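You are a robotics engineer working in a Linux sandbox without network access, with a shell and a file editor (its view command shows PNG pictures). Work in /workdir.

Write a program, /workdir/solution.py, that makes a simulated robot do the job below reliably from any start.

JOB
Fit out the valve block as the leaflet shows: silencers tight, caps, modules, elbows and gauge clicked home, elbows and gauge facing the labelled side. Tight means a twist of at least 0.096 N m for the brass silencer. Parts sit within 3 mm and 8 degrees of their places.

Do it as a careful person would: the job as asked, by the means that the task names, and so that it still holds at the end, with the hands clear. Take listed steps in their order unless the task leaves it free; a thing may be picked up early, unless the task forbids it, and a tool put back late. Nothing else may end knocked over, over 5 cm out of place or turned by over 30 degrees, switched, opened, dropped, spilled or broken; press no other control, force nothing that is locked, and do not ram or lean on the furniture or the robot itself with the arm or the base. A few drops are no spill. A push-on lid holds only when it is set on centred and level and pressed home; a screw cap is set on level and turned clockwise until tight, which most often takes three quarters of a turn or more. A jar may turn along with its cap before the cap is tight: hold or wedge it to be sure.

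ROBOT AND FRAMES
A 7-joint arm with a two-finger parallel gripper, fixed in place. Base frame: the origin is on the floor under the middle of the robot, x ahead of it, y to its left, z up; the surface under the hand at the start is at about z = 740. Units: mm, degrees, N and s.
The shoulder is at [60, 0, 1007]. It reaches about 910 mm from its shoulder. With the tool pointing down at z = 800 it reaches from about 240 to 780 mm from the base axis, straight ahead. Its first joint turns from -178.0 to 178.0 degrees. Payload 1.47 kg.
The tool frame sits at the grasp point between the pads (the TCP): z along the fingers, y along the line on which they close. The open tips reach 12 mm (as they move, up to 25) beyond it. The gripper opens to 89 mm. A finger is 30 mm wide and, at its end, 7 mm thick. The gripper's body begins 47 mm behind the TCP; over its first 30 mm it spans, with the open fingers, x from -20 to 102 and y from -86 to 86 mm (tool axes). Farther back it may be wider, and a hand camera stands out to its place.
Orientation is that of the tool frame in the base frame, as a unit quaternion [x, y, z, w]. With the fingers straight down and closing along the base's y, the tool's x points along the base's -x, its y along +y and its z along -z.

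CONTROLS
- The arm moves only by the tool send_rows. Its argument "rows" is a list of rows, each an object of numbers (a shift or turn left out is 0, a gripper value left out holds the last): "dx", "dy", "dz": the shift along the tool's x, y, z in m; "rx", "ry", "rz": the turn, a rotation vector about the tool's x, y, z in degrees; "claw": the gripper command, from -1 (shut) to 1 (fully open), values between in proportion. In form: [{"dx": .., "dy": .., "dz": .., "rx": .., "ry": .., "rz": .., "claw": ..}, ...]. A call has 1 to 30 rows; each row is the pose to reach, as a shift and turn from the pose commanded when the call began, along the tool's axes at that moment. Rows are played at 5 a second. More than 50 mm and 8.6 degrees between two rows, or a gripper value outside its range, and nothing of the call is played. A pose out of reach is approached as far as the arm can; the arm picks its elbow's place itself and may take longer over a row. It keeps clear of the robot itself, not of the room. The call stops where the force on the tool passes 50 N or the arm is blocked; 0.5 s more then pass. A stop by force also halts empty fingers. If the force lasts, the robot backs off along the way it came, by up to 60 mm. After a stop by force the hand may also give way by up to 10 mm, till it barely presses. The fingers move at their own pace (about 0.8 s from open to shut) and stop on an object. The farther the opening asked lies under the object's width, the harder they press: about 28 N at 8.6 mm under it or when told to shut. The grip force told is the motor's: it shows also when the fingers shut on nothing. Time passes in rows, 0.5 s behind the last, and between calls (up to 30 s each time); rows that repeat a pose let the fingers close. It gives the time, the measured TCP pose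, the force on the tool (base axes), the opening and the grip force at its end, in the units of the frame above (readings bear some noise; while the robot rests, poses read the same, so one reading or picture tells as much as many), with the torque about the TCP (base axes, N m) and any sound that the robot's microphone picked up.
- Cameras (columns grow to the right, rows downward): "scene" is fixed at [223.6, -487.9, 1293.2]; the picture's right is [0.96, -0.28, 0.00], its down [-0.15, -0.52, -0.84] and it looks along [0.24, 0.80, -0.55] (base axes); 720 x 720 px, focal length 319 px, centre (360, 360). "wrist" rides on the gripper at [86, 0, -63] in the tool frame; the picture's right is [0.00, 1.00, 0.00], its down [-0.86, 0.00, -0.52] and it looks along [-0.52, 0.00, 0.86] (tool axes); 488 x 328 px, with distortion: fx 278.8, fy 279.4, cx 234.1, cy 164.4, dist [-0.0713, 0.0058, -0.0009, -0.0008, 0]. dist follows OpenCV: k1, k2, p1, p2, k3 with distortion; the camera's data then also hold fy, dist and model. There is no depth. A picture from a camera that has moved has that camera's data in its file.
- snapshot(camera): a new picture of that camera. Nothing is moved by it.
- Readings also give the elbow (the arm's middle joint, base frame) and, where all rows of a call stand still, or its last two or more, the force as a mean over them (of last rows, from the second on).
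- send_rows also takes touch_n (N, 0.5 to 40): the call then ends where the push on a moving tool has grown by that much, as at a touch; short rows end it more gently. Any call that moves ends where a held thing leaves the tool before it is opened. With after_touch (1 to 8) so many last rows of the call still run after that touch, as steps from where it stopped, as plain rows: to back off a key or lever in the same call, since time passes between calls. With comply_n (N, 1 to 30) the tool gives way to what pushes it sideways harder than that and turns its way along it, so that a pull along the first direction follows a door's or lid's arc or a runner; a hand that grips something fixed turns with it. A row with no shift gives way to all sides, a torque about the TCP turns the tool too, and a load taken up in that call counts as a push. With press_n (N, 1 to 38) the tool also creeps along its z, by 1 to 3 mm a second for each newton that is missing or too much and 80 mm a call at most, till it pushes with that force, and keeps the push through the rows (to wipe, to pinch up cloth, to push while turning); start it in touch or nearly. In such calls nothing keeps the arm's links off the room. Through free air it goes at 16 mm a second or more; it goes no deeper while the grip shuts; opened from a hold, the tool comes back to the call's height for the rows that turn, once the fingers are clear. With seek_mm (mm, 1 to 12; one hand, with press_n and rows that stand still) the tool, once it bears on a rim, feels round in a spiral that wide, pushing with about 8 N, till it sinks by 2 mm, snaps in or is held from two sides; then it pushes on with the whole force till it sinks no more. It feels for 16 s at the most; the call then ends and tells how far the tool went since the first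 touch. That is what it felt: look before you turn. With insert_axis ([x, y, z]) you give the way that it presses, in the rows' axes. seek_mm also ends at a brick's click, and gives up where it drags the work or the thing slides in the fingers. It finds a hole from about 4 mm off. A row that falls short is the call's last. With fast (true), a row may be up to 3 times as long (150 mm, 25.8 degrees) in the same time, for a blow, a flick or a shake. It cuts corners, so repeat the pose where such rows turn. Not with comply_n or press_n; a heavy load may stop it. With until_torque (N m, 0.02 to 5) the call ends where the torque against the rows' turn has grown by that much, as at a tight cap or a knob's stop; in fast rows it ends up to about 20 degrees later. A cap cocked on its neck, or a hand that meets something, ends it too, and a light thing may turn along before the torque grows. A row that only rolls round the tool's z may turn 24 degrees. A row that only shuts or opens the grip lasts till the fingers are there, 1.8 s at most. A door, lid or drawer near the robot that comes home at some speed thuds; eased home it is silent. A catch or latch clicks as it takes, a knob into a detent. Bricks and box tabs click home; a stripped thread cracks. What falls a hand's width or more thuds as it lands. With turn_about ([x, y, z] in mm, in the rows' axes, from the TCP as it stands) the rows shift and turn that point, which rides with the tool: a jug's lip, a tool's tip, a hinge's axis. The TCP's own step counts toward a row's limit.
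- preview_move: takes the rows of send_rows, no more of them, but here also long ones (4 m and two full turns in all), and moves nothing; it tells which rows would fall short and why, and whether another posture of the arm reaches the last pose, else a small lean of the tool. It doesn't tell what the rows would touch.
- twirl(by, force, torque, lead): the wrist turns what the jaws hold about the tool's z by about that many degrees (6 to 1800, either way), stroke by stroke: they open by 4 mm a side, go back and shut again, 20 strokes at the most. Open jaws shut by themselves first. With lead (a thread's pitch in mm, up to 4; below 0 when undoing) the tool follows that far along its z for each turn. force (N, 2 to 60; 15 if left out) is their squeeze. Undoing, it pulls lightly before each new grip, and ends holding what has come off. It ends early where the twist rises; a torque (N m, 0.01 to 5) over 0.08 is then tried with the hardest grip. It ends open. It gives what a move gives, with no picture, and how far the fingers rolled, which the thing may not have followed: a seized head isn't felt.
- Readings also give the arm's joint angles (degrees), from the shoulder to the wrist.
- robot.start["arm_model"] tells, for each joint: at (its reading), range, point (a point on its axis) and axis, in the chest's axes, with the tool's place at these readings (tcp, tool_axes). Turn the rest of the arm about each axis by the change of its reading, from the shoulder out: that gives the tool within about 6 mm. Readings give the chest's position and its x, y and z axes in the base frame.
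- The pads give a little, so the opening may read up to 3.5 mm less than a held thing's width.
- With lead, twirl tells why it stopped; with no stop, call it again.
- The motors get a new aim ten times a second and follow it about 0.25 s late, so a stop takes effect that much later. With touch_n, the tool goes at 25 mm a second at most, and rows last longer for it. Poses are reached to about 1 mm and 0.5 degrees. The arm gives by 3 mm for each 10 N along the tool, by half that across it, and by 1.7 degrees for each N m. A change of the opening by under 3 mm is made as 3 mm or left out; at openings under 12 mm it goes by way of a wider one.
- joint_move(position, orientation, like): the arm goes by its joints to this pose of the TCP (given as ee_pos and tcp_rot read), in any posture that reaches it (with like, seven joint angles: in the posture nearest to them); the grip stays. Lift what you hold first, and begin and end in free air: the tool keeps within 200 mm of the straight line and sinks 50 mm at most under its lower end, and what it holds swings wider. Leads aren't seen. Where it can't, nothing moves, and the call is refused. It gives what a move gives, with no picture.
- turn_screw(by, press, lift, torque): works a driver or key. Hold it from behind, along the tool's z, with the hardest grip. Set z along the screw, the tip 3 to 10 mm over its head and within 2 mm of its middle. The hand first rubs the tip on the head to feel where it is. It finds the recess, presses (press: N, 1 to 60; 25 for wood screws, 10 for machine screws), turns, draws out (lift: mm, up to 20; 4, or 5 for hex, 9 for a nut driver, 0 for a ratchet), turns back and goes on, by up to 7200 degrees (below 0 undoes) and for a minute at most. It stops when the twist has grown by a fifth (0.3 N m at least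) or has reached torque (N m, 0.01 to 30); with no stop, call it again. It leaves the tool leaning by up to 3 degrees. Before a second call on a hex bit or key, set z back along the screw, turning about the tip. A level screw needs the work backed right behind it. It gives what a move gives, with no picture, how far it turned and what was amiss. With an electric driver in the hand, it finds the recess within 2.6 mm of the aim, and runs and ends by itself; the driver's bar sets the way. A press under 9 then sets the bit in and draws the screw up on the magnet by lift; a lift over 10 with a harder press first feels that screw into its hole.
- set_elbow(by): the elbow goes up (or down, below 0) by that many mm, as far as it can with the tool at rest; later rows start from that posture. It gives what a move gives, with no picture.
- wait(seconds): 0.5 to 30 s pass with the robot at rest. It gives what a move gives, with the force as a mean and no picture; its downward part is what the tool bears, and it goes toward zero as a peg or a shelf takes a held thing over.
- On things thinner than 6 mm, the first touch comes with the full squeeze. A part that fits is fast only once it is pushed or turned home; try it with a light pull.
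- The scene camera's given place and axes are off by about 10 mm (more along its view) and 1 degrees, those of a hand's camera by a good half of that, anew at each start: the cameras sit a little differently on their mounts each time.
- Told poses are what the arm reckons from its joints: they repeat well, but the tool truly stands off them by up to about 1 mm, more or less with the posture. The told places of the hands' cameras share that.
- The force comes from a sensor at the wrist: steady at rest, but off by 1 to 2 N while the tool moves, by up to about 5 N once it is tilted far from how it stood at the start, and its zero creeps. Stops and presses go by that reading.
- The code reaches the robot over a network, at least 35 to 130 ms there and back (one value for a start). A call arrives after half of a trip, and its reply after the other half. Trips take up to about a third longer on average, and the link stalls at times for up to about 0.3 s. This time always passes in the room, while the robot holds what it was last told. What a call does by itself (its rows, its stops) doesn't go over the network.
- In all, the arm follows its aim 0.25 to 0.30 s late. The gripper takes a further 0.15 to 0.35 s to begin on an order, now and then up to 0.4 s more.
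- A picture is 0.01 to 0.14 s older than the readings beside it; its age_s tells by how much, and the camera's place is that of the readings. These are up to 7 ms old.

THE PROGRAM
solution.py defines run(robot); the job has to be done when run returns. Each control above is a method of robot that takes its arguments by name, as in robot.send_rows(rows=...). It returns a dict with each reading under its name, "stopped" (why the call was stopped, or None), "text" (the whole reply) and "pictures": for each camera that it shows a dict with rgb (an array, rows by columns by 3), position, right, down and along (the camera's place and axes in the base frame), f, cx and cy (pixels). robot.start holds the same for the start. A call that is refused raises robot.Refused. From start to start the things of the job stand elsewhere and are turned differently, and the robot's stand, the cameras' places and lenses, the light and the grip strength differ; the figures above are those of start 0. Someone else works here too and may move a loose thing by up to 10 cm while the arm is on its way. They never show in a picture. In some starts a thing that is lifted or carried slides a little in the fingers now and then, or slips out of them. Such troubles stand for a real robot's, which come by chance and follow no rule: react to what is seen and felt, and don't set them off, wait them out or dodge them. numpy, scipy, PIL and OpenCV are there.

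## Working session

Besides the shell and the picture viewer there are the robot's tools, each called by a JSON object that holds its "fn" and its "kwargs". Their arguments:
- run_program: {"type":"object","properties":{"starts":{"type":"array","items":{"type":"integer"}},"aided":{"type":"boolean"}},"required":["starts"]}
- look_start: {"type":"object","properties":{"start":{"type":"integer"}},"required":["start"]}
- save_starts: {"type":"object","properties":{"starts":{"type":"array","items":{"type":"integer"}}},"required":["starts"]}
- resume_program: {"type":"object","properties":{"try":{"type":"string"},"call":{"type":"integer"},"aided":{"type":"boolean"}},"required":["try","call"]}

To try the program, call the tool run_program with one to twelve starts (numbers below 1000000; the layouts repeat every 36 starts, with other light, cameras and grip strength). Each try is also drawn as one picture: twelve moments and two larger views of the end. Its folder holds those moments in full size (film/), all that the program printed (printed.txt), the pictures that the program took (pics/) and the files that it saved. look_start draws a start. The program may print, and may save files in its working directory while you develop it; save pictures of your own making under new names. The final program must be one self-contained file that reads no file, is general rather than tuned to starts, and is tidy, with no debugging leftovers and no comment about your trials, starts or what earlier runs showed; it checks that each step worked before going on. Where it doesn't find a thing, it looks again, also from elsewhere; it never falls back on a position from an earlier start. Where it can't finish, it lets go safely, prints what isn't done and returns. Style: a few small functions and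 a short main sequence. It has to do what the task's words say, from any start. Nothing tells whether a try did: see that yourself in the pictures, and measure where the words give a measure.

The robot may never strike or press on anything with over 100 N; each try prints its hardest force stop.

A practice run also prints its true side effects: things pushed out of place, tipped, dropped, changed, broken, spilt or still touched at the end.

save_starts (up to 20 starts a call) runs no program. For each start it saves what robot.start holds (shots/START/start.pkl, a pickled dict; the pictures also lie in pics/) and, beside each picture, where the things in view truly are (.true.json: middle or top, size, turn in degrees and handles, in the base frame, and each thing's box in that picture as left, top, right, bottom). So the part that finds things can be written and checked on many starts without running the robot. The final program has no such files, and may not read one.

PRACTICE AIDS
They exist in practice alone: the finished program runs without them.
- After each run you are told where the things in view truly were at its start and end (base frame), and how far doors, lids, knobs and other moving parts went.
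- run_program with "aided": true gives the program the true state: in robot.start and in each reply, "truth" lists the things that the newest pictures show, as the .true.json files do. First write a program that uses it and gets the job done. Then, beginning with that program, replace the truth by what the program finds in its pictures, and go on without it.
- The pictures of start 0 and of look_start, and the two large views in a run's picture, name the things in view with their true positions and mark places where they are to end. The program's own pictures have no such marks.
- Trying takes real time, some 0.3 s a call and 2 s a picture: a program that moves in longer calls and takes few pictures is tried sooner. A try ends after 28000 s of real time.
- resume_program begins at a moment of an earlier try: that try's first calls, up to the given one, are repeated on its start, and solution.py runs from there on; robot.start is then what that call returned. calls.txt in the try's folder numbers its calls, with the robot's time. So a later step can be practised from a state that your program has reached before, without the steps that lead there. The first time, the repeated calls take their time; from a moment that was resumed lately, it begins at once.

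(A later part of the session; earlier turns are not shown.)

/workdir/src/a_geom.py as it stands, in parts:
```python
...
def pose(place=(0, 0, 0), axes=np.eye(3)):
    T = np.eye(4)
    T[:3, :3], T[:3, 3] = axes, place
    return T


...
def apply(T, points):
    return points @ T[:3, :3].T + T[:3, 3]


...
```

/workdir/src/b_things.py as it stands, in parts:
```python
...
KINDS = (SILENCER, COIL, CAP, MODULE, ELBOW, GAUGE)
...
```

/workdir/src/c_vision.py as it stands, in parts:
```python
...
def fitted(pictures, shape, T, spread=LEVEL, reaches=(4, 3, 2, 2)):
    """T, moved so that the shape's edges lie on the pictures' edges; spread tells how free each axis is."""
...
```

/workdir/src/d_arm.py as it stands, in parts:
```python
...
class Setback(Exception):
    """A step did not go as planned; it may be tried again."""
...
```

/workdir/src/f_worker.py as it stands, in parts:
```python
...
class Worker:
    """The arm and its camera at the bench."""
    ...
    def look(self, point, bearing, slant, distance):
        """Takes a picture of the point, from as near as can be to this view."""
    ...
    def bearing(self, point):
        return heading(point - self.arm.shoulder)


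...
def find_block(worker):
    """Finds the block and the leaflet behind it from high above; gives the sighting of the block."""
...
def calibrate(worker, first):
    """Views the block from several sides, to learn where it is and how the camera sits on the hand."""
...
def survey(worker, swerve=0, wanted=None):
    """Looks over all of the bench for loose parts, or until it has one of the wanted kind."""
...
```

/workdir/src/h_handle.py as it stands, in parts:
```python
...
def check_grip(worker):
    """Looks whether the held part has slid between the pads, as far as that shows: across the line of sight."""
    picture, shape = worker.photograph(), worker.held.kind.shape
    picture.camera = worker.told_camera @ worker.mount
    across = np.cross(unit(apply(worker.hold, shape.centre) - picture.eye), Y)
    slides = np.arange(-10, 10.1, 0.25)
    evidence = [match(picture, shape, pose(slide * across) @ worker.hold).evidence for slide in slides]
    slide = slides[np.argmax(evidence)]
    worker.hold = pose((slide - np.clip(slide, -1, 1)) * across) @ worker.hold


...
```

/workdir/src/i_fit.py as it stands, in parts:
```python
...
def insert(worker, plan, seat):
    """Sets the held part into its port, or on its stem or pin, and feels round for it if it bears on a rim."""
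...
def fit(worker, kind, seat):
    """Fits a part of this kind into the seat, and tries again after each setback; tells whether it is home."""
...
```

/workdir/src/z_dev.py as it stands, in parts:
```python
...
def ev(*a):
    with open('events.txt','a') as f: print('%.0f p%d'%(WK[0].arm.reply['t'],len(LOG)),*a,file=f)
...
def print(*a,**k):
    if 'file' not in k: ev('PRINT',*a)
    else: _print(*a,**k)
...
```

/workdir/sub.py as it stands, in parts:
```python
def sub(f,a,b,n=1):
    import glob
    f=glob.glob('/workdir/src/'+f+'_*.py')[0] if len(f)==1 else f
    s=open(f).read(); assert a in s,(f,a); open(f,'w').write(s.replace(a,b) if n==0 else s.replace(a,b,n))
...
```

```bash
cd /workdir && cat src/i_fit.py src/z_dev.py tmp/main4.py dev.py sub.py build.sh
```

```text
# ---------------------------------------------------------------- fitting

TWIST = 0.13                        # N m
PITCH = 1
FEELERS = [(0, 0), (1.5, 0), (-1.5, 0), (0, 1.5), (0, -1.5), (3, 0), (-3, 0)]       # along and across the pads


def search(worker, kind):
    """The loose part of this kind that is handiest; looks over the bench again while there is none."""
    for swerve in (0, 50, -50, 100, None):
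        parts = [part for part in worker.bench.loose() if part.kind is kind]
        if parts:
            return min(parts, key=lambda part: np.linalg.norm(part.centre - worker.arm.tool[:3, 3]) + 150 * part.trouble)
        if swerve is not None:
            survey(worker, swerve, kind)
    raise Missing(f"no loose {kind.name} is to be seen")


def seat_goals(kind, seat):
    """The poses, with their costs, in which a part may be set into its seat."""
    perch = seat @ pose(kind.perch * Z if kind in PLUGS else (0, 0, 0))
    if kind in (ELBOW, GAUGE):
        return [(abs(yaw) / 10, perch @ turn(Z, yaw)) for yaw in sorted(range(-75, 76, 15), key=abs)]
    return [(0, perch @ turn(Z, yaw)) for yaw in range(0, 360, max(30, 360 // kind.symmetry))]


def askew(part, seat):
    """By how many degrees the part is turned from the right way round."""
    step = 360 / part.kind.symmetry
    return 0 if part.kind in (SILENCER, CAP) else (heading((inv(seat) @ part.pose)[:3, 0]) + step / 2) % step - step / 2


def fetch(worker, kind, seat, whim):
    """Takes a loose part so that it can go into the seat, after turning it up or bringing it nearer if need be."""
    for _ in range(6):
        part = search(worker, kind)
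        part.trouble += 1
        inspect(worker, part)
        plan = Planner(worker, part).best(seat_goals(kind, seat), kind.pinches, kind not in PLUGS, whim)
        if plan:
            take(worker, part, plan)
            return plan
        rearrange(worker, part, whim)
        part.trouble = 0
    raise Setback(f"no {kind.name} can be brought to its seat")


def insert(worker, plan, seat):
    """Sets the held part into its port, or on its stem or pin, and feels round for it if it bears on a rim."""
    arm, kind = worker.arm, worker.held.kind
    plan.goal = pose((0, 0, seat[2, 3] - plan.goal[2, 3])) @ plan.goal
    tool = carry(worker, plan, kind.stroke + 6)
    across = unit(tool[:3, 1] * (1, 1, 0))
    for along, aside in FEELERS:
        arm.glide(pose(along * np.cross(across, Z) + aside * across + (kind.stroke + 6) * Z) @ tool)
        arm.lower(tool[2, 3] + kind.perch - 1.5, 9)
        if arm.tool[2, 3] < tool[2, 3] + kind.perch + 4.5 and arm.confined():
            worker.held.seated = True
            return
        arm.shift((tool[2, 3] + kind.stroke + 6 - arm.aim[2, 3]) * Z, 5)
    raise Setback(f"the {kind.name} does not go in")


def regrip(worker, part, seat):
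    """Takes a part that stands in its seat from straight above, and turns it the right way round."""
    arm, kind, wrong = worker.arm, part.kind, askew(part, seat)
    height = max((part.pose - seat)[2, 3], 0)
    upright = seat @ turn(Z, heading((inv(seat) @ part.pose)[:3, 0]))
    part.pose = pose(height * Z) @ upright
    plan = Planner(worker, part).best([(0, upright @ turn(Z, -wrong))], kind.pinches, upright=True)
    if plan is None:
        raise Setback(f"there is no way to take the {kind.name} in its seat")
    hover(worker, part, plan)
    grasp(worker, part, plan)
    steps = int(abs(wrong) / 20 + 0.95)
    for _ in range(steps):
        arm.glide(seat @ turn(Z, -wrong / steps) @ inv(seat) @ arm.aim)


def screw(arm):
    """Turns what the hand holds until it is tight; tells whether it got so."""
    for _ in range(3):
        stopped = arm.call("twirl", by=1200, force=25, torque=TWIST, lead=PITCH)["stopped"]
        arm.aim = arm.tool
        if stopped:
            return "torque asked for" in stopped
    return False


def fasten(worker, seat):
    """Screws or presses the held part home; tells whether it was felt or heard to be so."""
    arm, kind = worker.arm, worker.held.kind
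    height = (arm.tool @ worker.hold - seat)[2, 3]
    if kind is SILENCER:
        arm.push(height, 3)
        return screw(arm)
    return arm.push(height + 4, 6 if kind is COIL else 36) or kind is COIL


def occupant(worker, kind, seat):
    """The part that two close views show in the seat, however deep and however turned; else None."""
    bench, part = worker.bench, Part(kind, seat @ pose(kind.perch * Z), seated=True)
    bench.parts = [other for other in bench.parts
                   if other.kind is not kind or np.linalg.norm((other.centre - part.centre)[:2]) > 22] + [part]
    pictures = [worker.look(part.centre, heading(seat[:3, 1]) + swerve, 40, 170) for swerve in (-40, 40)]
    tried = [seat @ pose(up * Z) @ turn(Z, yaw) for up in np.arange(0, kind.stroke, 3) for yaw in range(0, 360 // kind.symmetry, 12)]
    tried.sort(key=lambda T: -sum(match(picture, kind.shape, T, bench.cover(part)).evidence for picture in pictures))
    part.pose = likeliest(bench, part, tried[:3], pictures)
    if any(kind.fits(bench.compare(picture, part)) for picture in pictures):
        return part
    bench.parts.remove(part)
    return None


def sits(part, seat):
    """Whether the part is in its place."""
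    right = seat @ turn(Z, heading((inv(seat) @ part.pose)[:3, 0]) - askew(part, seat))
    return np.linalg.norm(part.centre - apply(right, part.kind.shape.centre)) < 3 and abs(askew(part, seat)) < 5


def fit(worker, kind, seat):
    """Fits a part of this kind into the seat, and tries again after each setback; tells whether it is home."""
    visited = home = False
    for attempt in range(14):
        try:
            part = occupant(worker, kind, seat) if visited else None
            if part and home and sits(part, seat):
                return True
            home = False
            if part:
                regrip(worker, part, seat)
            else:
                visited = False
                plan = fetch(worker, kind, seat, whim=3 * attempt)
                visited = True
                insert(worker, plan, seat)
            if part or kind not in PLUGS:
                home = fasten(worker, seat)
            let_go(worker)
        except Missing as lack:
            print(f"Giving up: {lack}.")
            return False
        except Setback as setback:
            print(f"Trying again: {setback}.")
            recover(worker)
    return False


# ---- DEV
import pickle, time, traceback
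np.set_printoptions(precision=2, suppress=True, linewidth=200)
LOG = []
_photo = Worker.photograph
def photograph(self):
    shot = self.arm.robot.snapshot(camera="wrist")
    p = Picture(shot["pictures"]["wrist"], self.arm.tool, self.arm.opening, self.mount)
    b = self.bench
    rec = dict(shot=shot["pictures"]["wrist"], tool=self.arm.tool, opening=self.arm.opening, mount=self.mount, block=b.block, leaflet=b.leaflet,
               parts=[(q.kind.name, q.pose, q.seated, q.sharpness) for q in b.parts], hold=self.hold, held=self.held and self.held.kind.name, truth=shot.get('truth'), t=self.arm.reply['t'], joints=self.arm.joints, board=__import__('zlib').compress(np.packbits(b.board).tobytes()),
               where=[f.name for f in traceback.extract_stack()[-5:-1]])
    p.number = len(LOG); LOG.append(1)
    with open('log.pkl', 'ab') as f: pickle.dump(rec, f)
    return p
Worker.photograph = photograph
_call = Arm.call
STD = ('t','ee_pos','tcp_rot','force','wrist_torque','grip_width','grip_force','joint angles','elbow','chest position','chest axes','mean force')
def call(self, control, **a):
    try: r = _call(self, control, **a)
    except Setback as e:
        with open('trace.txt', 'a') as f: print('REFUSED', control, e, a, file=f)
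        raise
    extra = [l for l in r['text'].split('\n') if l.split(':')[0] not in STD and not l.startswith("joints allow")]
    o = {k: v for k, v in a.items() if k not in ('rows', 'position', 'orientation', 'like')}
    if 'like' in a: o['dq'] = np.round(np.array(r['joint angles']) - a['like']).astype(int).tolist()
    if 'rows' in a: o['n'] = len(a['rows']); o['last'] = [round(v * (1000 if k[0] == 'd' else 1), 1) for k, v in a['rows'][-1].items()]
    with open('trace.txt', 'a') as f:
        if 'heard' in r['text']: ev([l for l in extra if 'heard' in l])
        print(r['t'], 'p%d' % len(LOG), traceback.extract_stack()[-3].name, control, o, r['ee_pos'], 'F', r['force'], 'T', r['wrist_torque'], 'w', r['grip_width'], r['grip_force'], r['stopped'] or '', extra or '', file=f)
    return r
Arm.call = call
# EVENTS
WK=[]
_init=Worker.__init__
def init(self,robot): _init(self,robot); WK.append(self)
Worker.__init__=init
def ev(*a):
    with open('events.txt','a') as f: print('%.0f p%d'%(WK[0].arm.reply['t'],len(LOG)),*a,file=f)
_print=print
def print(*a,**k):
    if 'file' not in k: ev('PRINT',*a)
    else: _print(*a,**k)
def inblock(T):
    b=inv(WK[0].bench.block)@T; return '%s %s'%(b[:3,3].round(1),rotvec(b).round(1))
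def heldat():
    w=WK[0]; return (inblock(w.arm.tool@w.hold) if w.hold is not None else 'tcp '+inblock(w.arm.tool))+' w%.1f'%w.arm.opening
def wrap(owner,name,after,before=None):
    f=globals()[name] if owner is None else getattr(owner,name)
    def g(*a,**k):
        b=before(*a,**k) if before else None; t=time.process_time()
        r=f(*a,**k); ev(name,after(r,b,*a,**k),*(['(%.0fs)'%(time.process_time()-t)] if name=='best' else [])); return r
    if owner is None: globals()[name]=g
    else: setattr(owner,name,g)
wrap(None,'calibrate',lambda r,b,w,*a:(w.bench.block[:3,3],heading(w.bench.block[:3,0]).round(2),w.mount[:3,3]))
wrap(None,'survey',lambda r,b,w,*a:[sum(p.kind is k for p in w.bench.loose()) for k in KINDS])
wrap(None,'look_around',lambda r,b,w,*a:[sum(p.kind is k for p in w.bench.loose()) for k in KINDS])
wrap(None,'inspect',lambda r,b,w,p:'%s %s up %s yaw %.0f'%(p.kind.name,p.centre.round(1),p.pose[2,:3],heading(p.pose[:3,0])))
wrap(Planner,'best',lambda r,b,s,*a,**k:r and 'cost %.0f w%.1f open %.0f sure %d lean %.0f %.0f goal %s'%(r.cost,r.pinch.width,r.opening,r.pinch.sure,lean(s.part.pose@r.grasp),lean(r.goal@r.grasp),inblock(r.goal)))
wrap(None,'grasp',lambda r,b,*a:heldat())
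def _d(r,b,w):
    c=pose(w.held.kind.shape.centre); return '%s %s'%((w.hold@c-b@c)[:3,3],rotvec(w.hold@inv(b)).round(1))
wrap(None,'check_grip',_d,lambda w:w.hold)
wrap(Arm,'lower',lambda r,b,*a:'%s %s'%(r,heldat()))
wrap(Arm,'push',lambda r,b,s,*a:'%s %s %s'%(np.round(a,1),r,heldat()))
wrap(None,'screw',lambda r,b,*a:'%s %s'%(r,heldat()))
wrap(Arm,'confined',lambda r,b,*a:r)
wrap(None,'occupant',lambda r,b,w,k,seat:r and '%s %s'%((inv(seat)@r.pose)[:3,3],rotvec(inv(seat)@r.pose).round(1)))
wrap(None,'fit',lambda r,b,w,k,seat:'======== %s %s'%(k.name,r))
def run(robot):
    w = Worker(robot)
    calibrate(w, find_block(w)); survey(w)
    for kind in KINDS:
        try: fit(w, kind, w.bench.block @ pose(kind.seats[-1]))
        except Exception: ev(traceback.format_exc()); recover(w)
import os; os.environ['OMP_NUM_THREADS']=os.environ['OPENBLAS_NUM_THREADS']='1'
import glob,pickle,json,time
for f in sorted(glob.glob('/workdir/src/[a-y]_*.py')): exec(compile(open(f).read(),f,'exec'))
np.set_printoptions(precision=2,suppress=True,linewidth=180)
def toolof(r): return pose(r['ee_pos'],Rotation.from_quat(r['tcp_rot']).as_matrix())
def draw(pic,items,zoom=2,centre=None,half=60):
    if centre is None: M=np.array([[zoom,0,0],[0,zoom,0]],float); size=(int(CANVAS[0]*zoom),int(CANVAS[1]*zoom))
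    else:
        c=pic.project(np.array(centre,float)).round(); M=np.array([[zoom,0,zoom*(half-c[0])],[0,zoom,zoom*(half-c[1])]],float); size=(int(2*half*zoom),)*2
    im=pic.rgb.copy(); im[~pic.valid]=im[~pic.valid]//2+np.array([0,0,40],np.uint8)
    im=cv2.warpAffine(im,M,size,flags=cv2.INTER_CUBIC)[...,::-1]; im=(255*(im/255)**0.7).astype(np.uint8).copy()
    for k,(shape,T,*col) in enumerate(items):
        P,D=shape.seen_edges(apply(inv(T),pic.eye))
        for u in np.clip(pic.project(apply(T,P))@M[:,:2].T+M[:,2],-9999,9999): cv2.circle(im,tuple(map(int,u*8)),6,col[0] if col else (0,255,0),-1,cv2.LINE_AA,3)
    return im[::-1,::-1].copy()
def label(im,t,y=14): cv2.putText(im,str(t),(3,y),0,0.45,(0,255,255),1); return im
def sheet(ims,cols,name='/workdir/tmp/a.png'):
    ims=list(ims)
    while len(ims)%cols: ims.append(ims[0]*0)
    cv2.imwrite(name,np.vstack([np.hstack(ims[i:i+cols]) for i in range(0,len(ims),cols)]))
def yawof(T): return np.degrees(np.arctan2(T[1,0],T[0,0]))
def startpic(s):
    d=pickle.load(open(f'/workdir/shots/{s}/start.pkl','rb')); return Picture(d['pictures']['wrist'],toolof(d),d['grip_width'],np.eye(4))
def truth(s):
    th={}
    for c in ('scene','wrist'):
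        for t in json.load(open(f'/workdir/shots/{s}/pics/000_{c}.true.json'))['things']: th[(t['name'],tuple(t['centre']))]=t
    return list(th.values())
if os.path.exists('/workdir/tmp/a.png'): os.remove('/workdir/tmp/a.png')
KN={k.name:k for k in KINDS}
def load(run):
    out=[]
    with open(glob.glob(f'/workdir/runs/{run}*/log.pkl')[0],'rb') as f:
        while True:
            try: out.append(pickle.load(f))
            except EOFError: return out
def pic(r,mount=None): return Picture(r['shot'],r['tool'],r['opening'],r['mount'] if mount is None else mount)
class FakeRobot:
    def __init__(s,n): s.start=pickle.load(open(f'/workdir/shots/{n}/start.pkl','rb'))
def workerat(run,n):
    s=int(run.split('start')[1])%36; L=load(run); r=L[n]
    w=Worker(FakeRobot(s)); w.mount=r['mount']; B=w.bench; B.block=r['block']; B.leaflet=r['leaflet']
    B.parts=[Part(KN[q[0]],q[1],q[3],q[2]) for q in r['parts']]
    w.arm.tool=w.arm.aim=r['tool']; w.arm.opening=r['opening']; w.arm.joints=r.get('joints') if 'joints' in r else w.arm.posture(r['tool'])
    if 'board' in r: B.board=np.unpackbits(np.frombuffer(__import__('zlib').decompress(r['board']),np.uint8)).reshape(B.board.shape)>0
    return w,L
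def sub(f,a,b,n=1):
    import glob
    f=glob.glob('/workdir/src/'+f+'_*.py')[0] if len(f)==1 else f
    s=open(f).read(); assert a in s,(f,a); open(f,'w').write(s.replace(a,b) if n==0 else s.replace(a,b,n))
def cut(f,start,end,new):
    import glob
    f=glob.glob('/workdir/src/'+f+'_*.py')[0]
    s=open(f).read(); i=s.index(start); j=len(s) if end is None else s.index(end,i+1); open(f,'w').write(s[:i]+new+s[j:])
#!/bin/bash
# usage: build.sh [extra files]; concatenates the pieces
cd /workdir; cat src/[a-y]_*.py "$@" > solution.py; python -m py_compile solution.py
```

View /workdir/start0/pics/000_scene.png

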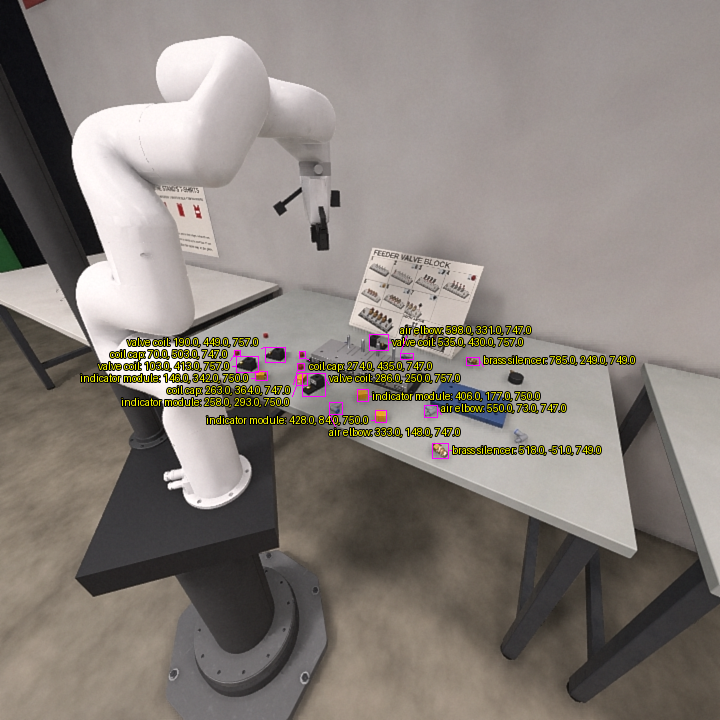

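```bash
cd /workdir && head -70 runs/014_start9/events.txt | cut -c1-170; grep -h "heard" runs/0*/trace.txt | grep -o "heard: [a-z ,]*" | sort | uniq -c
```

```text
62 p9 calibrate (array([487.14, 275.93, 774.67]), np.float64(-44.97), array([  0.04,  -5.64, -15.69]))
145 p21 survey [2, 4, 4, 4, 4, 4]
166 p23 inspect silencer [529.3 -41.  748.6] up [ 0.    1.   -0.05] yaw 90
166 p23 best cost 32 w16.4 open 30 sure 1 lean 33 60 goal [138.  -30.   -2.5] [  0.   0. 120.] (0s)
181 p24 grasp [ 240.9 -206.2  -25.1] [ 45.4 101.4  96.4] w16.4
188 p25 check_grip [0.58 0.2  0.58] [ 0.  -1.4  0. ]
196 p25 push [2 9] False [139.1 -29.8  -1.6] [ -0.1   0.  119.8] w16.4
196 p25 lower False [139.1 -29.8  -1.6] [ -0.1   0.  119.8] w16.4
199 p25 best cost 6 w16.4 open 30 sure 1 lean 0 0 goal [138. -30.  -8.] [  0.    0.  119.8] (0s)
215 p25 grasp [138.1 -30.1  -1.4] [  0.1  -0.1 119.8] w16.8
218 p25 push [6.6 3. ] False [138.1 -30.1  -1.4] [  0.1  -0.1 119.8] w16.8
318 p25 screw True [139.1 -30.   -5.9] [ -0.8  -0.6 -69.2] w25.2
338 p27 occupant [-0.03 -0.26  0.45] [-0.7  0.1 34.3]
338 p27 fit ======== silencer True
355 p29 PRINT Trying again: the coil is not where it was seen.
382 p31 inspect coil [533.4 508.8 756.8] up [ 0. -0.  1.] yaw 59
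382 p31 best cost 39 w30.0 open 44 sure 1 lean 15 15 goal [78. 34.  1.] [0. 0. 0.] (0s)
393 p32 grasp [-146.5  193.4  -35.1] [ -0.1  -0.2 104.3] w30.0
405 p33 check_grip [0.4  0.47 0.45] [ 0.3 -0.2 -0.2]
415 p33 lower True [78.  34.5  0.9] [ 0.  -0.   0.1] w30.0
419 p33 push [2.9 6. ] False [77.9 34.3  0.7] [-0.2 -0.   0.1] w30.0
436 p35 occupant [-0.49 -0.56 -1.33] [-1.3  0.   0.1]
436 p35 fit ======== coil True
456 p37 inspect cap [319.4 274.8 746.7] up [-0.  0.  1.] yaw -93
456 p37 best cost 6 w17.5 open 32 sure 1 lean 0 0 goal [78. 34. 35.] [-0. -0. 60.] (3s)
472 p38 grasp [-117.4 -118.7  -34.9] [  0.   -0.1 -44.2] w18.1
479 p39 check_grip [0.5  0.08 0.53] [ 0.   6.3 -0. ]
486 p39 push [2 9] False [77.5 33.8 39.8] [-0.1 -0.2 59.8] w18.1
487 p39 lower True [77.5 33.7 40.1] [-0.1 -0.3 59.8] w18.1
498 p39 push [ 9.1 36. ] True [77.6 34.2 34.3] [ 0.3 -0.1 60.3] w17.6
514 p41 occupant [-0.15  0.25 -2.08] [1.3 0.2 4. ]
514 p41 fit ======== cap True
531 p43 inspect module [434.5 191.5 749.7] up [0. 1. 0.] yaw 108
531 p43 best None (0s)
531 p43 best None (1s)
531 p43 best cost 16 w20.0 open 34 sure 1 lean 0 0 goal [  29.2 -140.8  -25. ] [ 84.9 -35.2 -35.2] (1s)
547 p44 grasp [  17.4 -108.5  -25. ] [ 26.5 112.7 112.8] w20.0
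553 p45 check_grip [0.48 0.14 0.52] [-0.  0.  0.]
560 p45 push [2 5] False [  29.4 -140.3  -25.6] [ 84.8 -35.1 -35. ] w20.0
560 p45 lower False [  29.4 -140.3  -25.6] [ 84.8 -35.1 -35. ] w20.0
576 p47 inspect module [395.6 156.2 749.7] up [-0.  1. -0.] yaw -90
576 p47 best None (0s)
576 p47 best cost 37 w20.0 open 34 sure 1 lean 30 60 goal [  20.  -150.   -34.9] [-0. -0. 75.] (3s)
594 p48 grasp [  27.6 -141.   -24.8] [ 85.4 -33.9 -34.1] w20.0
603 p49 check_grip [-0.09  0.23 -0.09] [ 0.  -2.8  0.1]
609 p49 push [2 5] False [  19.9 -149.4  -31.2] [-0.  -0.3 75.3] w20.0
609 p49 lower False [  19.9 -149.4  -31.2] [-0.  -0.3 75.3] w20.0
636 p51 inspect module [394.8 156.2 752.7] up [-0.  0.  1.] yaw -58
636 p51 best cost 1 w20.0 open 34 sure 1 lean 0 0 goal [78.  2. 10.] [0. 0. 0.] (0s)
650 p52 grasp [  19.8 -149.6  -34.8] [  0.   -0.  -14.2] w20.0
653 p53 check_grip [0.48 0.13 0.53] [0. 1. 0.]
664 p53 push [2 9] False [78.4  2.5 15.6] [ 0.3 -0.1 -0. ] w20.0
665 p53 lower True [78.3  2.5 15.6] [ 0.2  0.1 -0. ] w20.0
673 p53 push [ 9.6 36. ] True [78.2  2.6 10.6] [ 0.3  0.  -0. ] w20.0
691 p55 occupant [-0.72 -0.46  0.33] [-0.5 -0.  -0. ]
691 p55 fit ======== module True
710 p57 inspect elbow [466.6 114.  746.7] up [ 1.  0. -0.] yaw 89
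710 p57 best None (0s)
710 p57 best cost 1 w27.7 open 42 sure 1 lean 0 0 goal [  52.1 -187.6  -28. ] [-100.9  -41.7 -100.9] (1s)
726 p58 grasp [ 104.8 -147.   -27.8] [-74.9 -65.4 -75.2] w27.6
729 p59 check_grip [0.34 0.35 0.4 ] [0.  0.5 0.1]
736 p59 push [2 5] False [  52.2 -186.7  -28. ] [-100.9  -41.9 -100.6] w27.6
736 p59 lower False [  52.2 -186.7  -28. ] [-100.9  -41.9 -100.6] w27.6
755 p61 inspect elbow [409.  114.9 746.7] up [ 1.  0. -0.] yaw 85
755 p61 best cost 48 w27.7 open 42 sure 1 lean 30 60 goal [ 78.  -37.   -7.4] [ -0.   0. -45.] (0s)
768 p62 grasp [  51.2 -186.9  -28. ] [-101.   -41.6 -101.1] w27.6
776 p63 check_grip [0.71 0.26 0.71] [0.  2.5 0.1]
783 p63 push [2 9] False [ 78.2 -36.3  -1.2] [  0.1   0.  -45.3] w27.6
784 p63 lower True [ 78.1 -36.2  -8.8] [  0.1  -0.2 -45.2] w27.6
787 p63 best cost 1 w27.7 open 42 sure 1 lean 0 0 goal [ 78.  -37.  -11.4] [0. 0. 0.] (0s)
      1 heard: pop
     17 heard: snap
```

```bash
cd /workdir && cat > src/j_main.py <<'EOF'


# ---------------------------------------------------------------- the job

def stand_clear(worker):
    """Takes the hand up and away from the work."""
    point = apply(worker.bench.block, np.array([0, -60, 0]))
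    with suppress(Setback):
        worker.look(point, worker.bearing(point), 20, 330)


def run(robot):
    worker = Worker(robot)
    steps = [(kind, place) for kind in KINDS for place in kind.seats]
    try:
        calibrate(worker, find_block(worker))
        survey(worker)
        while steps:
            kind, place = steps[0]
            if not fit(worker, kind, worker.bench.block @ pose(place)):
                raise Setback(f"the {kind.name} could not be fitted")
            steps.pop(0)
    except Setback as setback:
        print(f"Stopping: {setback}.")
    if worker.bench.leaflet is not None:
        stand_clear(worker)
    print("Not fitted: " + ", ".join(kind.name for kind, _ in steps) if steps else "All parts are fitted.")
EOF
python3 - <<'EOF'
import sys; sys.path.insert(0,'/workdir')
from sub import *
sub('h','(slide - np.clip(slide, -1, 1))','(slide - np.clip(slide, -2.25, 1.5))')
EOF
cat >> src/z_dev.py <<'EOF'
_run=run
def run(robot):
    try: _run(robot)
    except Exception: ev(traceback.format_exc())
EOF
./build.sh src/z_dev.py && free -m
```

```text
               total        used        free      shared  buff/cache   available
Mem:            3984         343        3489          13         375        3641
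Swap:              0           0           0
```

{"fn": "run_program", "kwargs": {"starts": [2,5,8,9,0,1,3,4]}}

```text
start 2: the program ran to its end; ended at 5456 s after 3680 calls; force stops 0; side effects: none; picture: runs/015_start2/film.png
truly, at the start (base frame, mm): valve coil middle [462.0, 92.0, 757.0], turned -61.0 degrees; valve coil middle [576.0, -77.0, 757.0], turned 104.0 degrees; valve coil middle [588.0, 322.0, 757.0], turned 101.0 degrees; valve coil middle [380.0, 365.0, 757.0], turned -146.0 degrees; brass silencer middle [257.0, -277.0, 749.0], turned -178.0 degrees; brass silencer middle [291.0, -387.0, 749.0], turned 126.0 degrees; coil cap middle [455.0, 272.0, 747.0], turned 59.0 degrees; coil cap middle [359.0, 119.0, 747.0], turned -9.0 degrees; coil cap middle [314.0, -29.0, 747.0], turned 26.0 degrees; coil cap middle [354.0, 61.0, 747.0], turned 26.0 degrees; indicator module middle [252.0, 156.0, 750.0], turned -55.0 degrees; indicator module middle [426.0, 163.0, 750.0], turned 64.0 degrees; indicator module middle [321.0, -85.0, 750.0], turned 138.0 degrees; indicator module middle [646.0, 127.0, 750.0], turned 66.0 degrees; air elbow middle [641.0, -386.0, 747.0], turned 44.0 degrees; air elbow middle [331.0, -218.0, 747.0], turned 111.0 degrees
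truly, at the end (base frame, mm): valve coil middle [459.0, -124.0, 793.0], turned -90.0 degrees; valve coil middle [459.0, -72.0, 793.0], turned -90.0 degrees; valve coil middle [459.0, -176.0, 793.0], turned -90.0 degrees; valve coil middle [459.0, -228.0, 793.0], turned -90.0 degrees; brass silencer middle [410.0, -288.0, 787.0], turned 81.0 degrees; brass silencer middle [410.0, -12.0, 787.0], turned 160.0 degrees; coil cap middle [474.0, -228.0, 817.0], turned 30.0 degrees; coil cap middle [474.0, -176.0, 817.0], turned 27.0 degrees; coil cap middle [474.0, -72.0, 817.0], turned 128.0 degrees; coil cap middle [474.0, -124.0, 817.0], turned 78.0 degrees; indicator module middle [442.0, -177.0, 799.0], turned -180.0 degrees; indicator module middle [442.0, -125.0, 799.0], turned 0.0 degrees; indicator module middle [442.0, -71.0, 799.0], turned 90.0 degrees; indicator module middle [442.0, -227.0, 799.0], turned 0.0 degrees; air elbow middle [571.0, -270.0, 747.0], turned 90.0 degrees; air elbow middle [396.0, -72.0, 782.0], turned -89.0 degrees

start 5: the program ran to its end; ended at 7021 s after 4665 calls; force stops 0; side effects: none; picture: runs/015_start5/film.png
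truly, at the start (base frame, mm): valve coil middle [299.0, 714.0, 757.0], turned -170.0 degrees; valve coil middle [610.0, 666.0, 757.0], turned 126.0 degrees; valve coil middle [615.0, 574.0, 757.0], turned -70.0 degrees; valve coil middle [568.0, 476.0, 757.0], turned -81.0 degrees; brass silencer middle [700.0, 21.0, 749.0], turned 86.0 degrees; brass silencer middle [672.0, -30.0, 749.0], turned 133.0 degrees; coil cap middle [620.0, 372.0, 747.0], turned -35.0 degrees; coil cap middle [401.0, 709.0, 747.0], turned 48.0 degrees; coil cap middle [373.0, 137.0, 747.0], turned 122.0 degrees; coil cap middle [302.0, 442.0, 747.0], turned -172.0 degrees; indicator module middle [389.0, 607.0, 750.0], turned -91.0 degrees; indicator module middle [376.0, 495.0, 750.0], turned 46.0 degrees; indicator module middle [378.0, 265.0, 750.0], turned 106.0 degrees; indicator module middle [335.0, 337.0, 750.0], turned -171.0 degrees; air elbow middle [563.0, 174.0, 747.0], turned 124.0 degrees; air elbow middle [330.0, -203.0, 747.0], turned -20.0 degrees
truly, at the end (base frame, mm): valve coil middle [509.0, 172.0, 793.0], turned -90.0 degrees; valve coil middle [509.0, 224.0, 793.0], turned -90.0 degrees; valve coil middle [509.0, 276.0, 793.0], turned -90.0 degrees; valve coil middle [509.0, 328.0, 793.0], turned -90.0 degrees; brass silencer middle [460.0, 112.0, 787.0], turned 164.0 degrees; brass silencer middle [460.0, 388.0, 787.0], turned 101.0 degrees; coil cap middle [524.0, 276.0, 817.0], turned -51.0 degrees; coil cap middle [524.0, 172.0, 817.0], turned 56.0 degrees; coil cap middle [524.0, 328.0, 817.0], turned 118.0 degrees; coil cap middle [524.0, 224.0, 817.0], turned -51.0 degrees; indicator module middle [492.0, 172.0, 799.0], turned 0.0 degrees; indicator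 module middle [492.0, 224.0, 799.0], turned 90.0 degrees; indicator module middle [492.0, 328.0, 799.0], turned 90.0 degrees; indicator module middle [492.0, 277.0, 799.0], turned 0.0 degrees; air elbow middle [621.0, 171.0, 747.0], turned 89.0 degrees; air elbow middle [446.0, 276.0, 782.0], turned -90.0 degrees

start 8: the program ran to its end; ended at 2425 s after 1673 calls; force stops 0; side effects: none; picture: runs/015_start8/film.png
truly, at the start (base frame, mm): valve coil middle [684.0, 283.0, 757.0], turned -148.0 degrees; valve coil middle [438.0, 294.0, 757.0], turned 173.0 degrees; valve coil middle [505.0, 20.0, 757.0], turned -100.0 degrees; valve coil middle [753.0, 167.0, 757.0], turned 29.0 degrees; brass silencer middle [503.0, -305.0, 749.0], turned -46.0 degrees; brass silencer middle [540.0, -96.0, 749.0], turned -59.0 degrees; coil cap middle [562.0, 257.0, 747.0], turned 135.0 degrees; coil cap middle [590.0, 204.0, 747.0], turned -96.0 degrees; coil cap middle [719.0, -63.0, 747.0], turned -81.0 degrees; coil cap middle [563.0, 394.0, 747.0], turned -125.0 degrees; indicator module middle [752.0, 91.0, 750.0], turned 9.0 degrees; indicator module middle [478.0, -41.0, 750.0], turned -168.0 degrees; indicator module middle [682.0, 126.0, 750.0], turned 34.0 degrees; indicator module middle [511.0, -156.0, 750.0], turned 175.0 degrees; air elbow middle [561.0, -222.0, 747.0], turned -96.0 degrees; air elbow middle [776.0, -82.0, 747.0], turned 148.0 degrees
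truly, at the end (base frame, mm): valve coil middle [659.0, -178.0, 793.0], turned -90.0 degrees; valve coil middle [659.0, -74.0, 793.0], turned -90.0 degrees; valve coil middle [659.0, -22.0, 793.0], turned -90.0 degrees; valve coil middle [659.0, -126.0, 793.0], turned -90.0 degrees; brass silencer middle [610.0, 38.0, 787.0], turned 38.0 degrees; brass silencer middle [610.0, -238.0, 787.0], turned 38.0 degrees; coil cap middle [562.0, 257.0, 747.0], turned 135.0 degrees; coil cap middle [590.0, 204.0, 747.0], turned -96.0 degrees; coil cap middle [674.0, -22.0, 817.0], turned -101.0 degrees; coil cap middle [563.0, 394.0, 747.0], turned -125.0 degrees; indicator module middle [752.0, 91.0, 750.0], turned 9.0 degrees; indicator module middle [478.0, -41.0, 750.0], turned -168.0 degrees; indicator module middle [682.0, 126.0, 750.0], turned 34.0 degrees; indicator module middle [511.0, -156.0, 750.0], turned 175.0 degrees; air elbow middle [561.0, -222.0, 747.0], turned -96.0 degrees; air elbow middle [776.0, -82.0, 747.0], turned 148.0 degrees

start 9: the program ran to its end; ended at 4612 s after 2796 calls; force stops 0; side effects: none; picture: runs/015_start9/film.png
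truly, at the start (base frame, mm): valve coil middle [184.0, 594.0, 757.0], turned 49.0 degrees; valve coil middle [34.0, 464.0, 757.0], turned 70.0 degrees; valve coil middle [151.0, 489.0, 757.0], turned -33.0 degrees; valve coil middle [530.0, 452.0, 757.0], turned 57.0 degrees; brass silencer middle [509.0, 36.0, 749.0], turned -143.0 degrees; brass silencer middle [530.0, -42.0, 749.0], turned 90.0 degrees; indicator module middle [435.0, 191.0, 750.0], turned 18.0 degrees; indicator module middle [220.0, 390.0, 750.0], turned 3.0 degrees; indicator module middle [359.0, 226.0, 750.0], turned 96.0 degrees; indicator module middle [458.0, 517.0, 750.0], turned -63.0 degrees; air elbow middle [767.0, 133.0, 747.0], turned 21.0 degrees; air elbow middle [588.0, 371.0, 747.0], turned 159.0 degrees; air elbow middle [467.0, 113.0, 747.0], turned 127.0 degrees; air elbow middle [634.0, 319.0, 747.0], turned -1.0 degrees; pressure gauge middle [700.0, -151.0, 750.0], turned -20.0 degrees; leaflet middle [735.0, 463.0, 873.0], turned -51.0 degrees
truly, at the end (base frame, mm): valve coil middle [482.0, 308.0, 793.0], turned -45.0 degrees; valve coil middle [520.0, 271.0, 793.0], turned -45.0 degrees; valve coil middle [557.0, 234.0, 793.0], turned -45.0 degrees; valve coil middle [446.0, 345.0, 793.0], turned -45.0 degrees; brass silencer middle [564.0, 157.0, 787.0], turned 147.0 degrees; brass silencer middle [369.0, 352.0, 787.0], turned 27.0 degrees; coil cap middle [530.0, 281.0, 817.0], turned 5.0 degrees; coil cap middle [567.0, 245.0, 817.0], turned -90.0 degrees; coil cap middle [457.0, 355.0, 817.0], turned -53.0 degrees; indicator module middle [434.0, 333.0, 799.0], turned 135.0 degrees; indicator module middle [544.0, 222.0, 799.0], turned 46.0 degrees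; indicator module middle [470.0, 296.0, 799.0], turned 45.0 degrees; indicator module middle [507.0, 259.0, 799.0], turned 135.0 degrees; air elbow middle [512.0, 190.0, 782.0], turned -44.0 degrees; air elbow middle [439.0, 263.0, 782.0], turned -43.0 degrees; air elbow middle [402.0, 300.0, 782.0], turned -44.0 degrees

start 0: the program ran to its end; ended at 5575 s after 3486 calls; force stops 0; side effects: none; picture: runs/015_start0/film.png
truly, at the start (base frame, mm): valve coil middle [190.0, 449.0, 757.0], turned -127.0 degrees; valve coil middle [103.0, 413.0, 757.0], turned -129.0 degrees; valve coil middle [535.0, 430.0, 757.0], turned 42.0 degrees; valve coil middle [286.0, 250.0, 757.0], turned -59.0 degrees; brass silencer middle [518.0, -51.0, 749.0], turned 20.0 degrees; brass silencer middle [785.0, 249.0, 749.0], turned -148.0 degrees; coil cap middle [70.0, 503.0, 747.0], turned -111.0 degrees; coil cap middle [274.0, 435.0, 747.0], turned 164.0 degrees; coil cap middle [263.0, 364.0, 747.0], turned -91.0 degrees; indicator module middle [146.0, 342.0, 750.0], turned 159.0 degrees; indicator module middle [406.0, 177.0, 750.0], turned -4.0 degrees; indicator module middle [428.0, 84.0, 750.0], turned -23.0 degrees; indicator module middle [258.0, 293.0, 750.0], turned -129.0 degrees; air elbow middle [598.0, 331.0, 747.0], turned -131.0 degrees; air elbow middle [333.0, 148.0, 747.0], turned -64.0 degrees; air elbow middle [550.0, 73.0, 747.0], turned 110.0 degrees
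truly, at the end (base frame, mm): valve coil middle [448.0, 342.0, 793.0], turned -45.0 degrees; valve coil middle [484.0, 306.0, 793.0], turned -44.0 degrees; valve coil middle [411.0, 380.0, 793.0], turned -45.0 degrees; valve coil middle [522.0, 269.0, 793.0], turned -45.0 degrees; brass silencer middle [529.0, 192.0, 787.0], turned 37.0 degrees; brass silencer middle [334.0, 387.0, 787.0], turned 31.0 degrees; coil cap middle [532.0, 280.0, 817.0], turned 16.0 degrees; coil cap middle [495.0, 317.0, 817.0], turned -10.0 degrees; coil cap middle [421.0, 390.0, 817.0], turned 38.0 degrees; coil cap middle [458.0, 354.0, 817.0], turned -168.0 degrees; indicator module middle [510.0, 257.0, 799.0], turned 135.0 degrees; indicator module middle [472.0, 293.0, 799.0], turned -45.0 degrees; indicator module middle [436.0, 330.0, 799.0], turned 135.0 degrees; indicator module middle [399.0, 368.0, 799.0], turned 45.0 degrees; air elbow middle [403.0, 299.0, 782.0], turned -44.0 degrees; air elbow middle [367.0, 335.0, 782.0], turned -44.0 degrees

start 1: the program ran to its end; ended at 3397 s after 2052 calls; force stops 0; side effects: none; picture: runs/015_start1/film.png
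truly, at the start (base frame, mm): valve coil middle [613.0, 296.0, 757.0], turned 30.0 degrees; valve coil middle [318.0, 257.0, 757.0], turned 33.0 degrees; valve coil middle [599.0, -39.0, 757.0], turned 64.0 degrees; valve coil middle [409.0, 239.0, 757.0], turned 105.0 degrees; brass silencer middle [647.0, -340.0, 749.0], turned 32.0 degrees; brass silencer middle [501.0, -237.0, 753.0], turned 21.0 degrees; coil cap middle [456.0, 394.0, 747.0], turned -82.0 degrees; coil cap middle [416.0, 21.0, 747.0], turned -153.0 degrees; coil cap middle [512.0, 186.0, 747.0], turned 148.0 degrees; coil cap middle [399.0, -71.0, 747.0], turned -3.0 degrees; indicator module middle [569.0, 226.0, 750.0], turned 90.0 degrees; indicator module middle [440.0, 176.0, 750.0], turned -6.0 degrees; indicator module middle [376.0, 67.0, 750.0], turned 102.0 degrees; indicator module middle [304.0, 53.0, 750.0], turned 108.0 degrees; air elbow middle [286.0, -111.0, 747.0], turned 77.0 degrees; air elbow middle [296.0, -179.0, 747.0], turned -105.0 degrees
truly, at the end (base frame, mm): valve coil middle [509.0, -128.0, 793.0], turned -90.0 degrees; valve coil middle [509.0, -76.0, 793.0], turned -90.0 degrees; valve coil middle [509.0, 28.0, 793.0], turned -90.0 degrees; valve coil middle [509.0, -24.0, 793.0], turned -90.0 degrees; brass silencer middle [460.0, 88.0, 787.0], turned -18.0 degrees; brass silencer middle [460.0, -188.0, 787.0], turned 172.0 degrees; coil cap middle [524.0, -76.0, 817.0], turned -29.0 degrees; coil cap middle [524.0, -128.0, 817.0], turned 23.0 degrees; coil cap middle [524.0, -24.0, 817.0], turned 52.0 degrees; coil cap middle [524.0, 28.0, 817.0], turned 121.0 degrees; indicator module middle [492.0, -129.0, 799.0], turned 90.0 degrees; indicator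 module middle [492.0, -24.0, 799.0], turned 0.0 degrees; indicator module middle [492.0, 28.0, 799.0], turned 180.0 degrees; indicator module middle [492.0, -77.0, 799.0], turned 180.0 degrees; air elbow middle [446.0, 28.0, 782.0], turned -89.0 degrees; air elbow middle [446.0, -24.0, 782.0], turned -90.0 degrees

start 3: the program ran to its end; ended at 5852 s after 4567 calls; force stops 0; side effects: none; picture: runs/015_start3/film.png
truly, at the start (base frame, mm): valve coil middle [321.0, 609.0, 757.0], turned -19.0 degrees; valve coil middle [399.0, 674.0, 757.0], turned 114.0 degrees; valve coil middle [276.0, 669.0, 757.0], turned -20.0 degrees; valve coil middle [256.0, 756.0, 757.0], turned 52.0 degrees; brass silencer middle [734.0, 39.0, 749.0], turned -147.0 degrees; brass silencer middle [480.0, 258.0, 749.0], turned -36.0 degrees; coil cap middle [517.0, 542.0, 747.0], turned -176.0 degrees; coil cap middle [205.0, 395.0, 747.0], turned 169.0 degrees; coil cap middle [272.0, 512.0, 747.0], turned -40.0 degrees; coil cap middle [374.0, 370.0, 747.0], turned -133.0 degrees; indicator module middle [354.0, 302.0, 750.0], turned 143.0 degrees; indicator module middle [319.0, 436.0, 750.0], turned -14.0 degrees; indicator module middle [243.0, 435.0, 750.0], turned -130.0 degrees; indicator module middle [67.0, 584.0, 750.0], turned 125.0 degrees; air elbow middle [329.0, 346.0, 747.0], turned 125.0 degrees; air elbow middle [580.0, 111.0, 747.0], turned -72.0 degrees
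truly, at the end (base frame, mm): valve coil middle [483.0, 449.0, 793.0], turned -45.0 degrees; valve coil middle [520.0, 412.0, 793.0], turned -45.0 degrees; valve coil middle [556.0, 375.0, 793.0], turned -45.0 degrees; valve coil middle [446.0, 485.0, 793.0], turned -45.0 degrees; brass silencer middle [369.0, 493.0, 787.0], turned 87.0 degrees; brass silencer middle [564.0, 298.0, 787.0], turned 86.0 degrees; coil cap middle [457.0, 496.0, 817.0], turned -119.0 degrees; coil cap middle [530.0, 423.0, 817.0], turned -151.0 degrees; coil cap middle [494.0, 460.0, 817.0], turned 66.0 degrees; indicator module middle [410.0, 255.0, 753.0], turned 121.0 degrees; indicator module middle [410.0, 657.0, 750.0], turned -68.0 degrees; indicator module middle [240.0, 426.0, 753.0], turned 123.0 degrees; indicator module middle [434.0, 473.0, 799.0], turned 45.0 degrees; air elbow middle [329.0, 346.0, 747.0], turned 125.0 degrees; air elbow middle [580.0, 111.0, 747.0], turned -72.0 degrees; air elbow middle [539.0, 181.0, 747.0], turned -49.0 degrees

start 4: the program ran to its end; ended at 3905 s after 2583 calls; force stops 0; side effects: none; picture: runs/015_start4/film.png
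truly, at the start (base frame, mm): valve coil middle [143.0, 485.0, 757.0], turned 75.0 degrees; valve coil middle [232.0, 715.0, 757.0], turned -40.0 degrees; valve coil middle [177.0, 582.0, 757.0], turned -136.0 degrees; valve coil middle [336.0, 236.0, 757.0], turned -33.0 degrees; brass silencer middle [369.0, 173.0, 749.0], turned 36.0 degrees; brass silencer middle [430.0, 206.0, 749.0], turned -143.0 degrees; coil cap middle [209.0, 445.0, 747.0], turned -107.0 degrees; coil cap middle [353.0, 597.0, 747.0], turned -121.0 degrees; coil cap middle [294.0, 358.0, 747.0], turned -117.0 degrees; coil cap middle [445.0, 258.0, 747.0], turned 24.0 degrees; indicator module middle [267.0, 533.0, 750.0], turned -142.0 degrees; indicator module middle [100.0, 581.0, 750.0], turned -71.0 degrees; indicator module middle [353.0, 313.0, 750.0], turned -120.0 degrees; indicator module middle [146.0, 675.0, 750.0], turned -143.0 degrees; air elbow middle [511.0, 192.0, 747.0], turned -120.0 degrees; air elbow middle [782.0, 82.0, 747.0], turned 101.0 degrees
truly, at the end (base frame, mm): valve coil middle [447.0, 414.0, 793.0], turned -45.0 degrees; valve coil middle [521.0, 340.0, 793.0], turned -45.0 degrees; valve coil middle [484.0, 377.0, 793.0], turned -45.0 degrees; valve coil middle [411.0, 451.0, 793.0], turned -45.0 degrees; brass silencer middle [529.0, 263.0, 787.0], turned 86.0 degrees; brass silencer middle [334.0, 458.0, 787.0], turned 85.0 degrees; coil cap middle [532.0, 351.0, 817.0], turned 78.0 degrees; coil cap middle [495.0, 387.0, 817.0], turned -42.0 degrees; coil cap middle [458.0, 424.0, 817.0], turned -20.0 degrees; coil cap middle [422.0, 461.0, 817.0], turned 102.0 degrees; indicator module middle [398.0, 439.0, 799.0], turned 45.0 degrees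; indicator module middle [509.0, 328.0, 799.0], turned 135.0 degrees; indicator module middle [472.0, 365.0, 799.0], turned 135.0 degrees; indicator module middle [435.0, 402.0, 799.0], turned -135.0 degrees; air elbow middle [367.0, 406.0, 782.0], turned -45.0 degrees; air elbow middle [477.0, 296.0, 782.0], turned -45.0 degrees
```

```bash
cd /workdir; for s in 0 1 2 3 4 5 8 9; do echo "== $s: $(grep -c 'fit =====.*True' runs/015_start$s/events.txt)"; grep -h -E "PRINT|pop|crack|thud|Traceback|Error" runs/015_start$s/events.txt | cut -d' ' -f3- | sort | uniq -c | sort -rn | cut -c1-150; done
```

```text
== 0: 18
     11 PRINT Trying again: the gauge is not where it was seen.
      3 PRINT Trying again: the coil has moved.
      2 PRINT Trying again: the module has moved.
      2 PRINT Trying again: the module does not go in.
      1 PRINT Trying again: the gauge has moved.
      1 PRINT Trying again: the cap has moved.
      1 PRINT Trying again: the arm was stopped: stopped in row 2: the held thing left the tool; the commanded pose is now the measured one.
      1 PRINT Trying again: the arm was stopped on its way: the held thing left the tool; the commanded pose is now the measured one.
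      1 PRINT Trying again: no elbow can be brought to its seat.
      1 PRINT Stopping: the gauge could not be fitted.
      1 PRINT Not fitted: gauge
== 1: 19
      5 PRINT Trying again: the cap has moved.
      3 PRINT Trying again: the gauge is not where it was seen.
      3 PRINT Trying again: the gauge has moved.
      2 PRINT Trying again: the silencer has moved.
      1 PRINT Trying again: the silencer does not go in.
      1 PRINT All parts are fitted.
== 2: 15
     14 PRINT Trying again: no elbow can be brought to its seat.
      1 PRINT Trying again: the silencer has moved.
      1 PRINT Stopping: the elbow could not be fitted.
      1 PRINT Not fitted: elbow, elbow, elbow, gauge
== 3: 11
     17 PRINT Trying again: the module does not go in.
      4 PRINT Trying again: the coil does not go in.
      1 ['heard: thud']
      1 PRINT Trying again: the silencer has moved.
      1 PRINT Trying again: the module has moved.
      1 PRINT Trying again: the cap does not go in.
      1 PRINT Stopping: the module could not be fitted.
      1 PRINT Not fitted: module, module, module, elbow, elbow, elbow, elbow, gauge
== 4: 19
      3 PRINT Trying again: the module does not go in.
      2 PRINT Trying again: the arm was stopped on its way: the held thing left the tool; the commanded pose is now the measured one.
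      1 PRINT Trying again: the coil is not where it was seen.
      1 PRINT Trying again: the cap does not go in.
      1 PRINT Trying again: joint_move was refused: it found no way there; nothing moved.
      1 PRINT All parts are fitted.
== 5: 17
     17 PRINT Trying again: no elbow can be brought to its seat.
      1 PRINT Trying again: the silencer is not where it was seen.
      1 PRINT Trying again: the elbow has moved.
      1 PRINT Trying again: the elbow does not go in.
      1 PRINT Stopping: the elbow could not be fitted.
      1 PRINT Not fitted: elbow, gauge
== 8: 6
      4 PRINT Trying again: the coil does not go in.
      1 PRINT Stopping: the cap could not be fitted.
      1 PRINT Not fitted: cap, cap, cap, cap, module, module, module, module, elbow, elbow, elbow, elbow, gauge
== 9: 19
      5 PRINT Trying again: no elbow can be brought to its seat.
      2 PRINT Trying again: the gauge is not where it was seen.
      2 PRINT Trying again: the coil does not go in.
      1 PRINT All parts are fitted.
```

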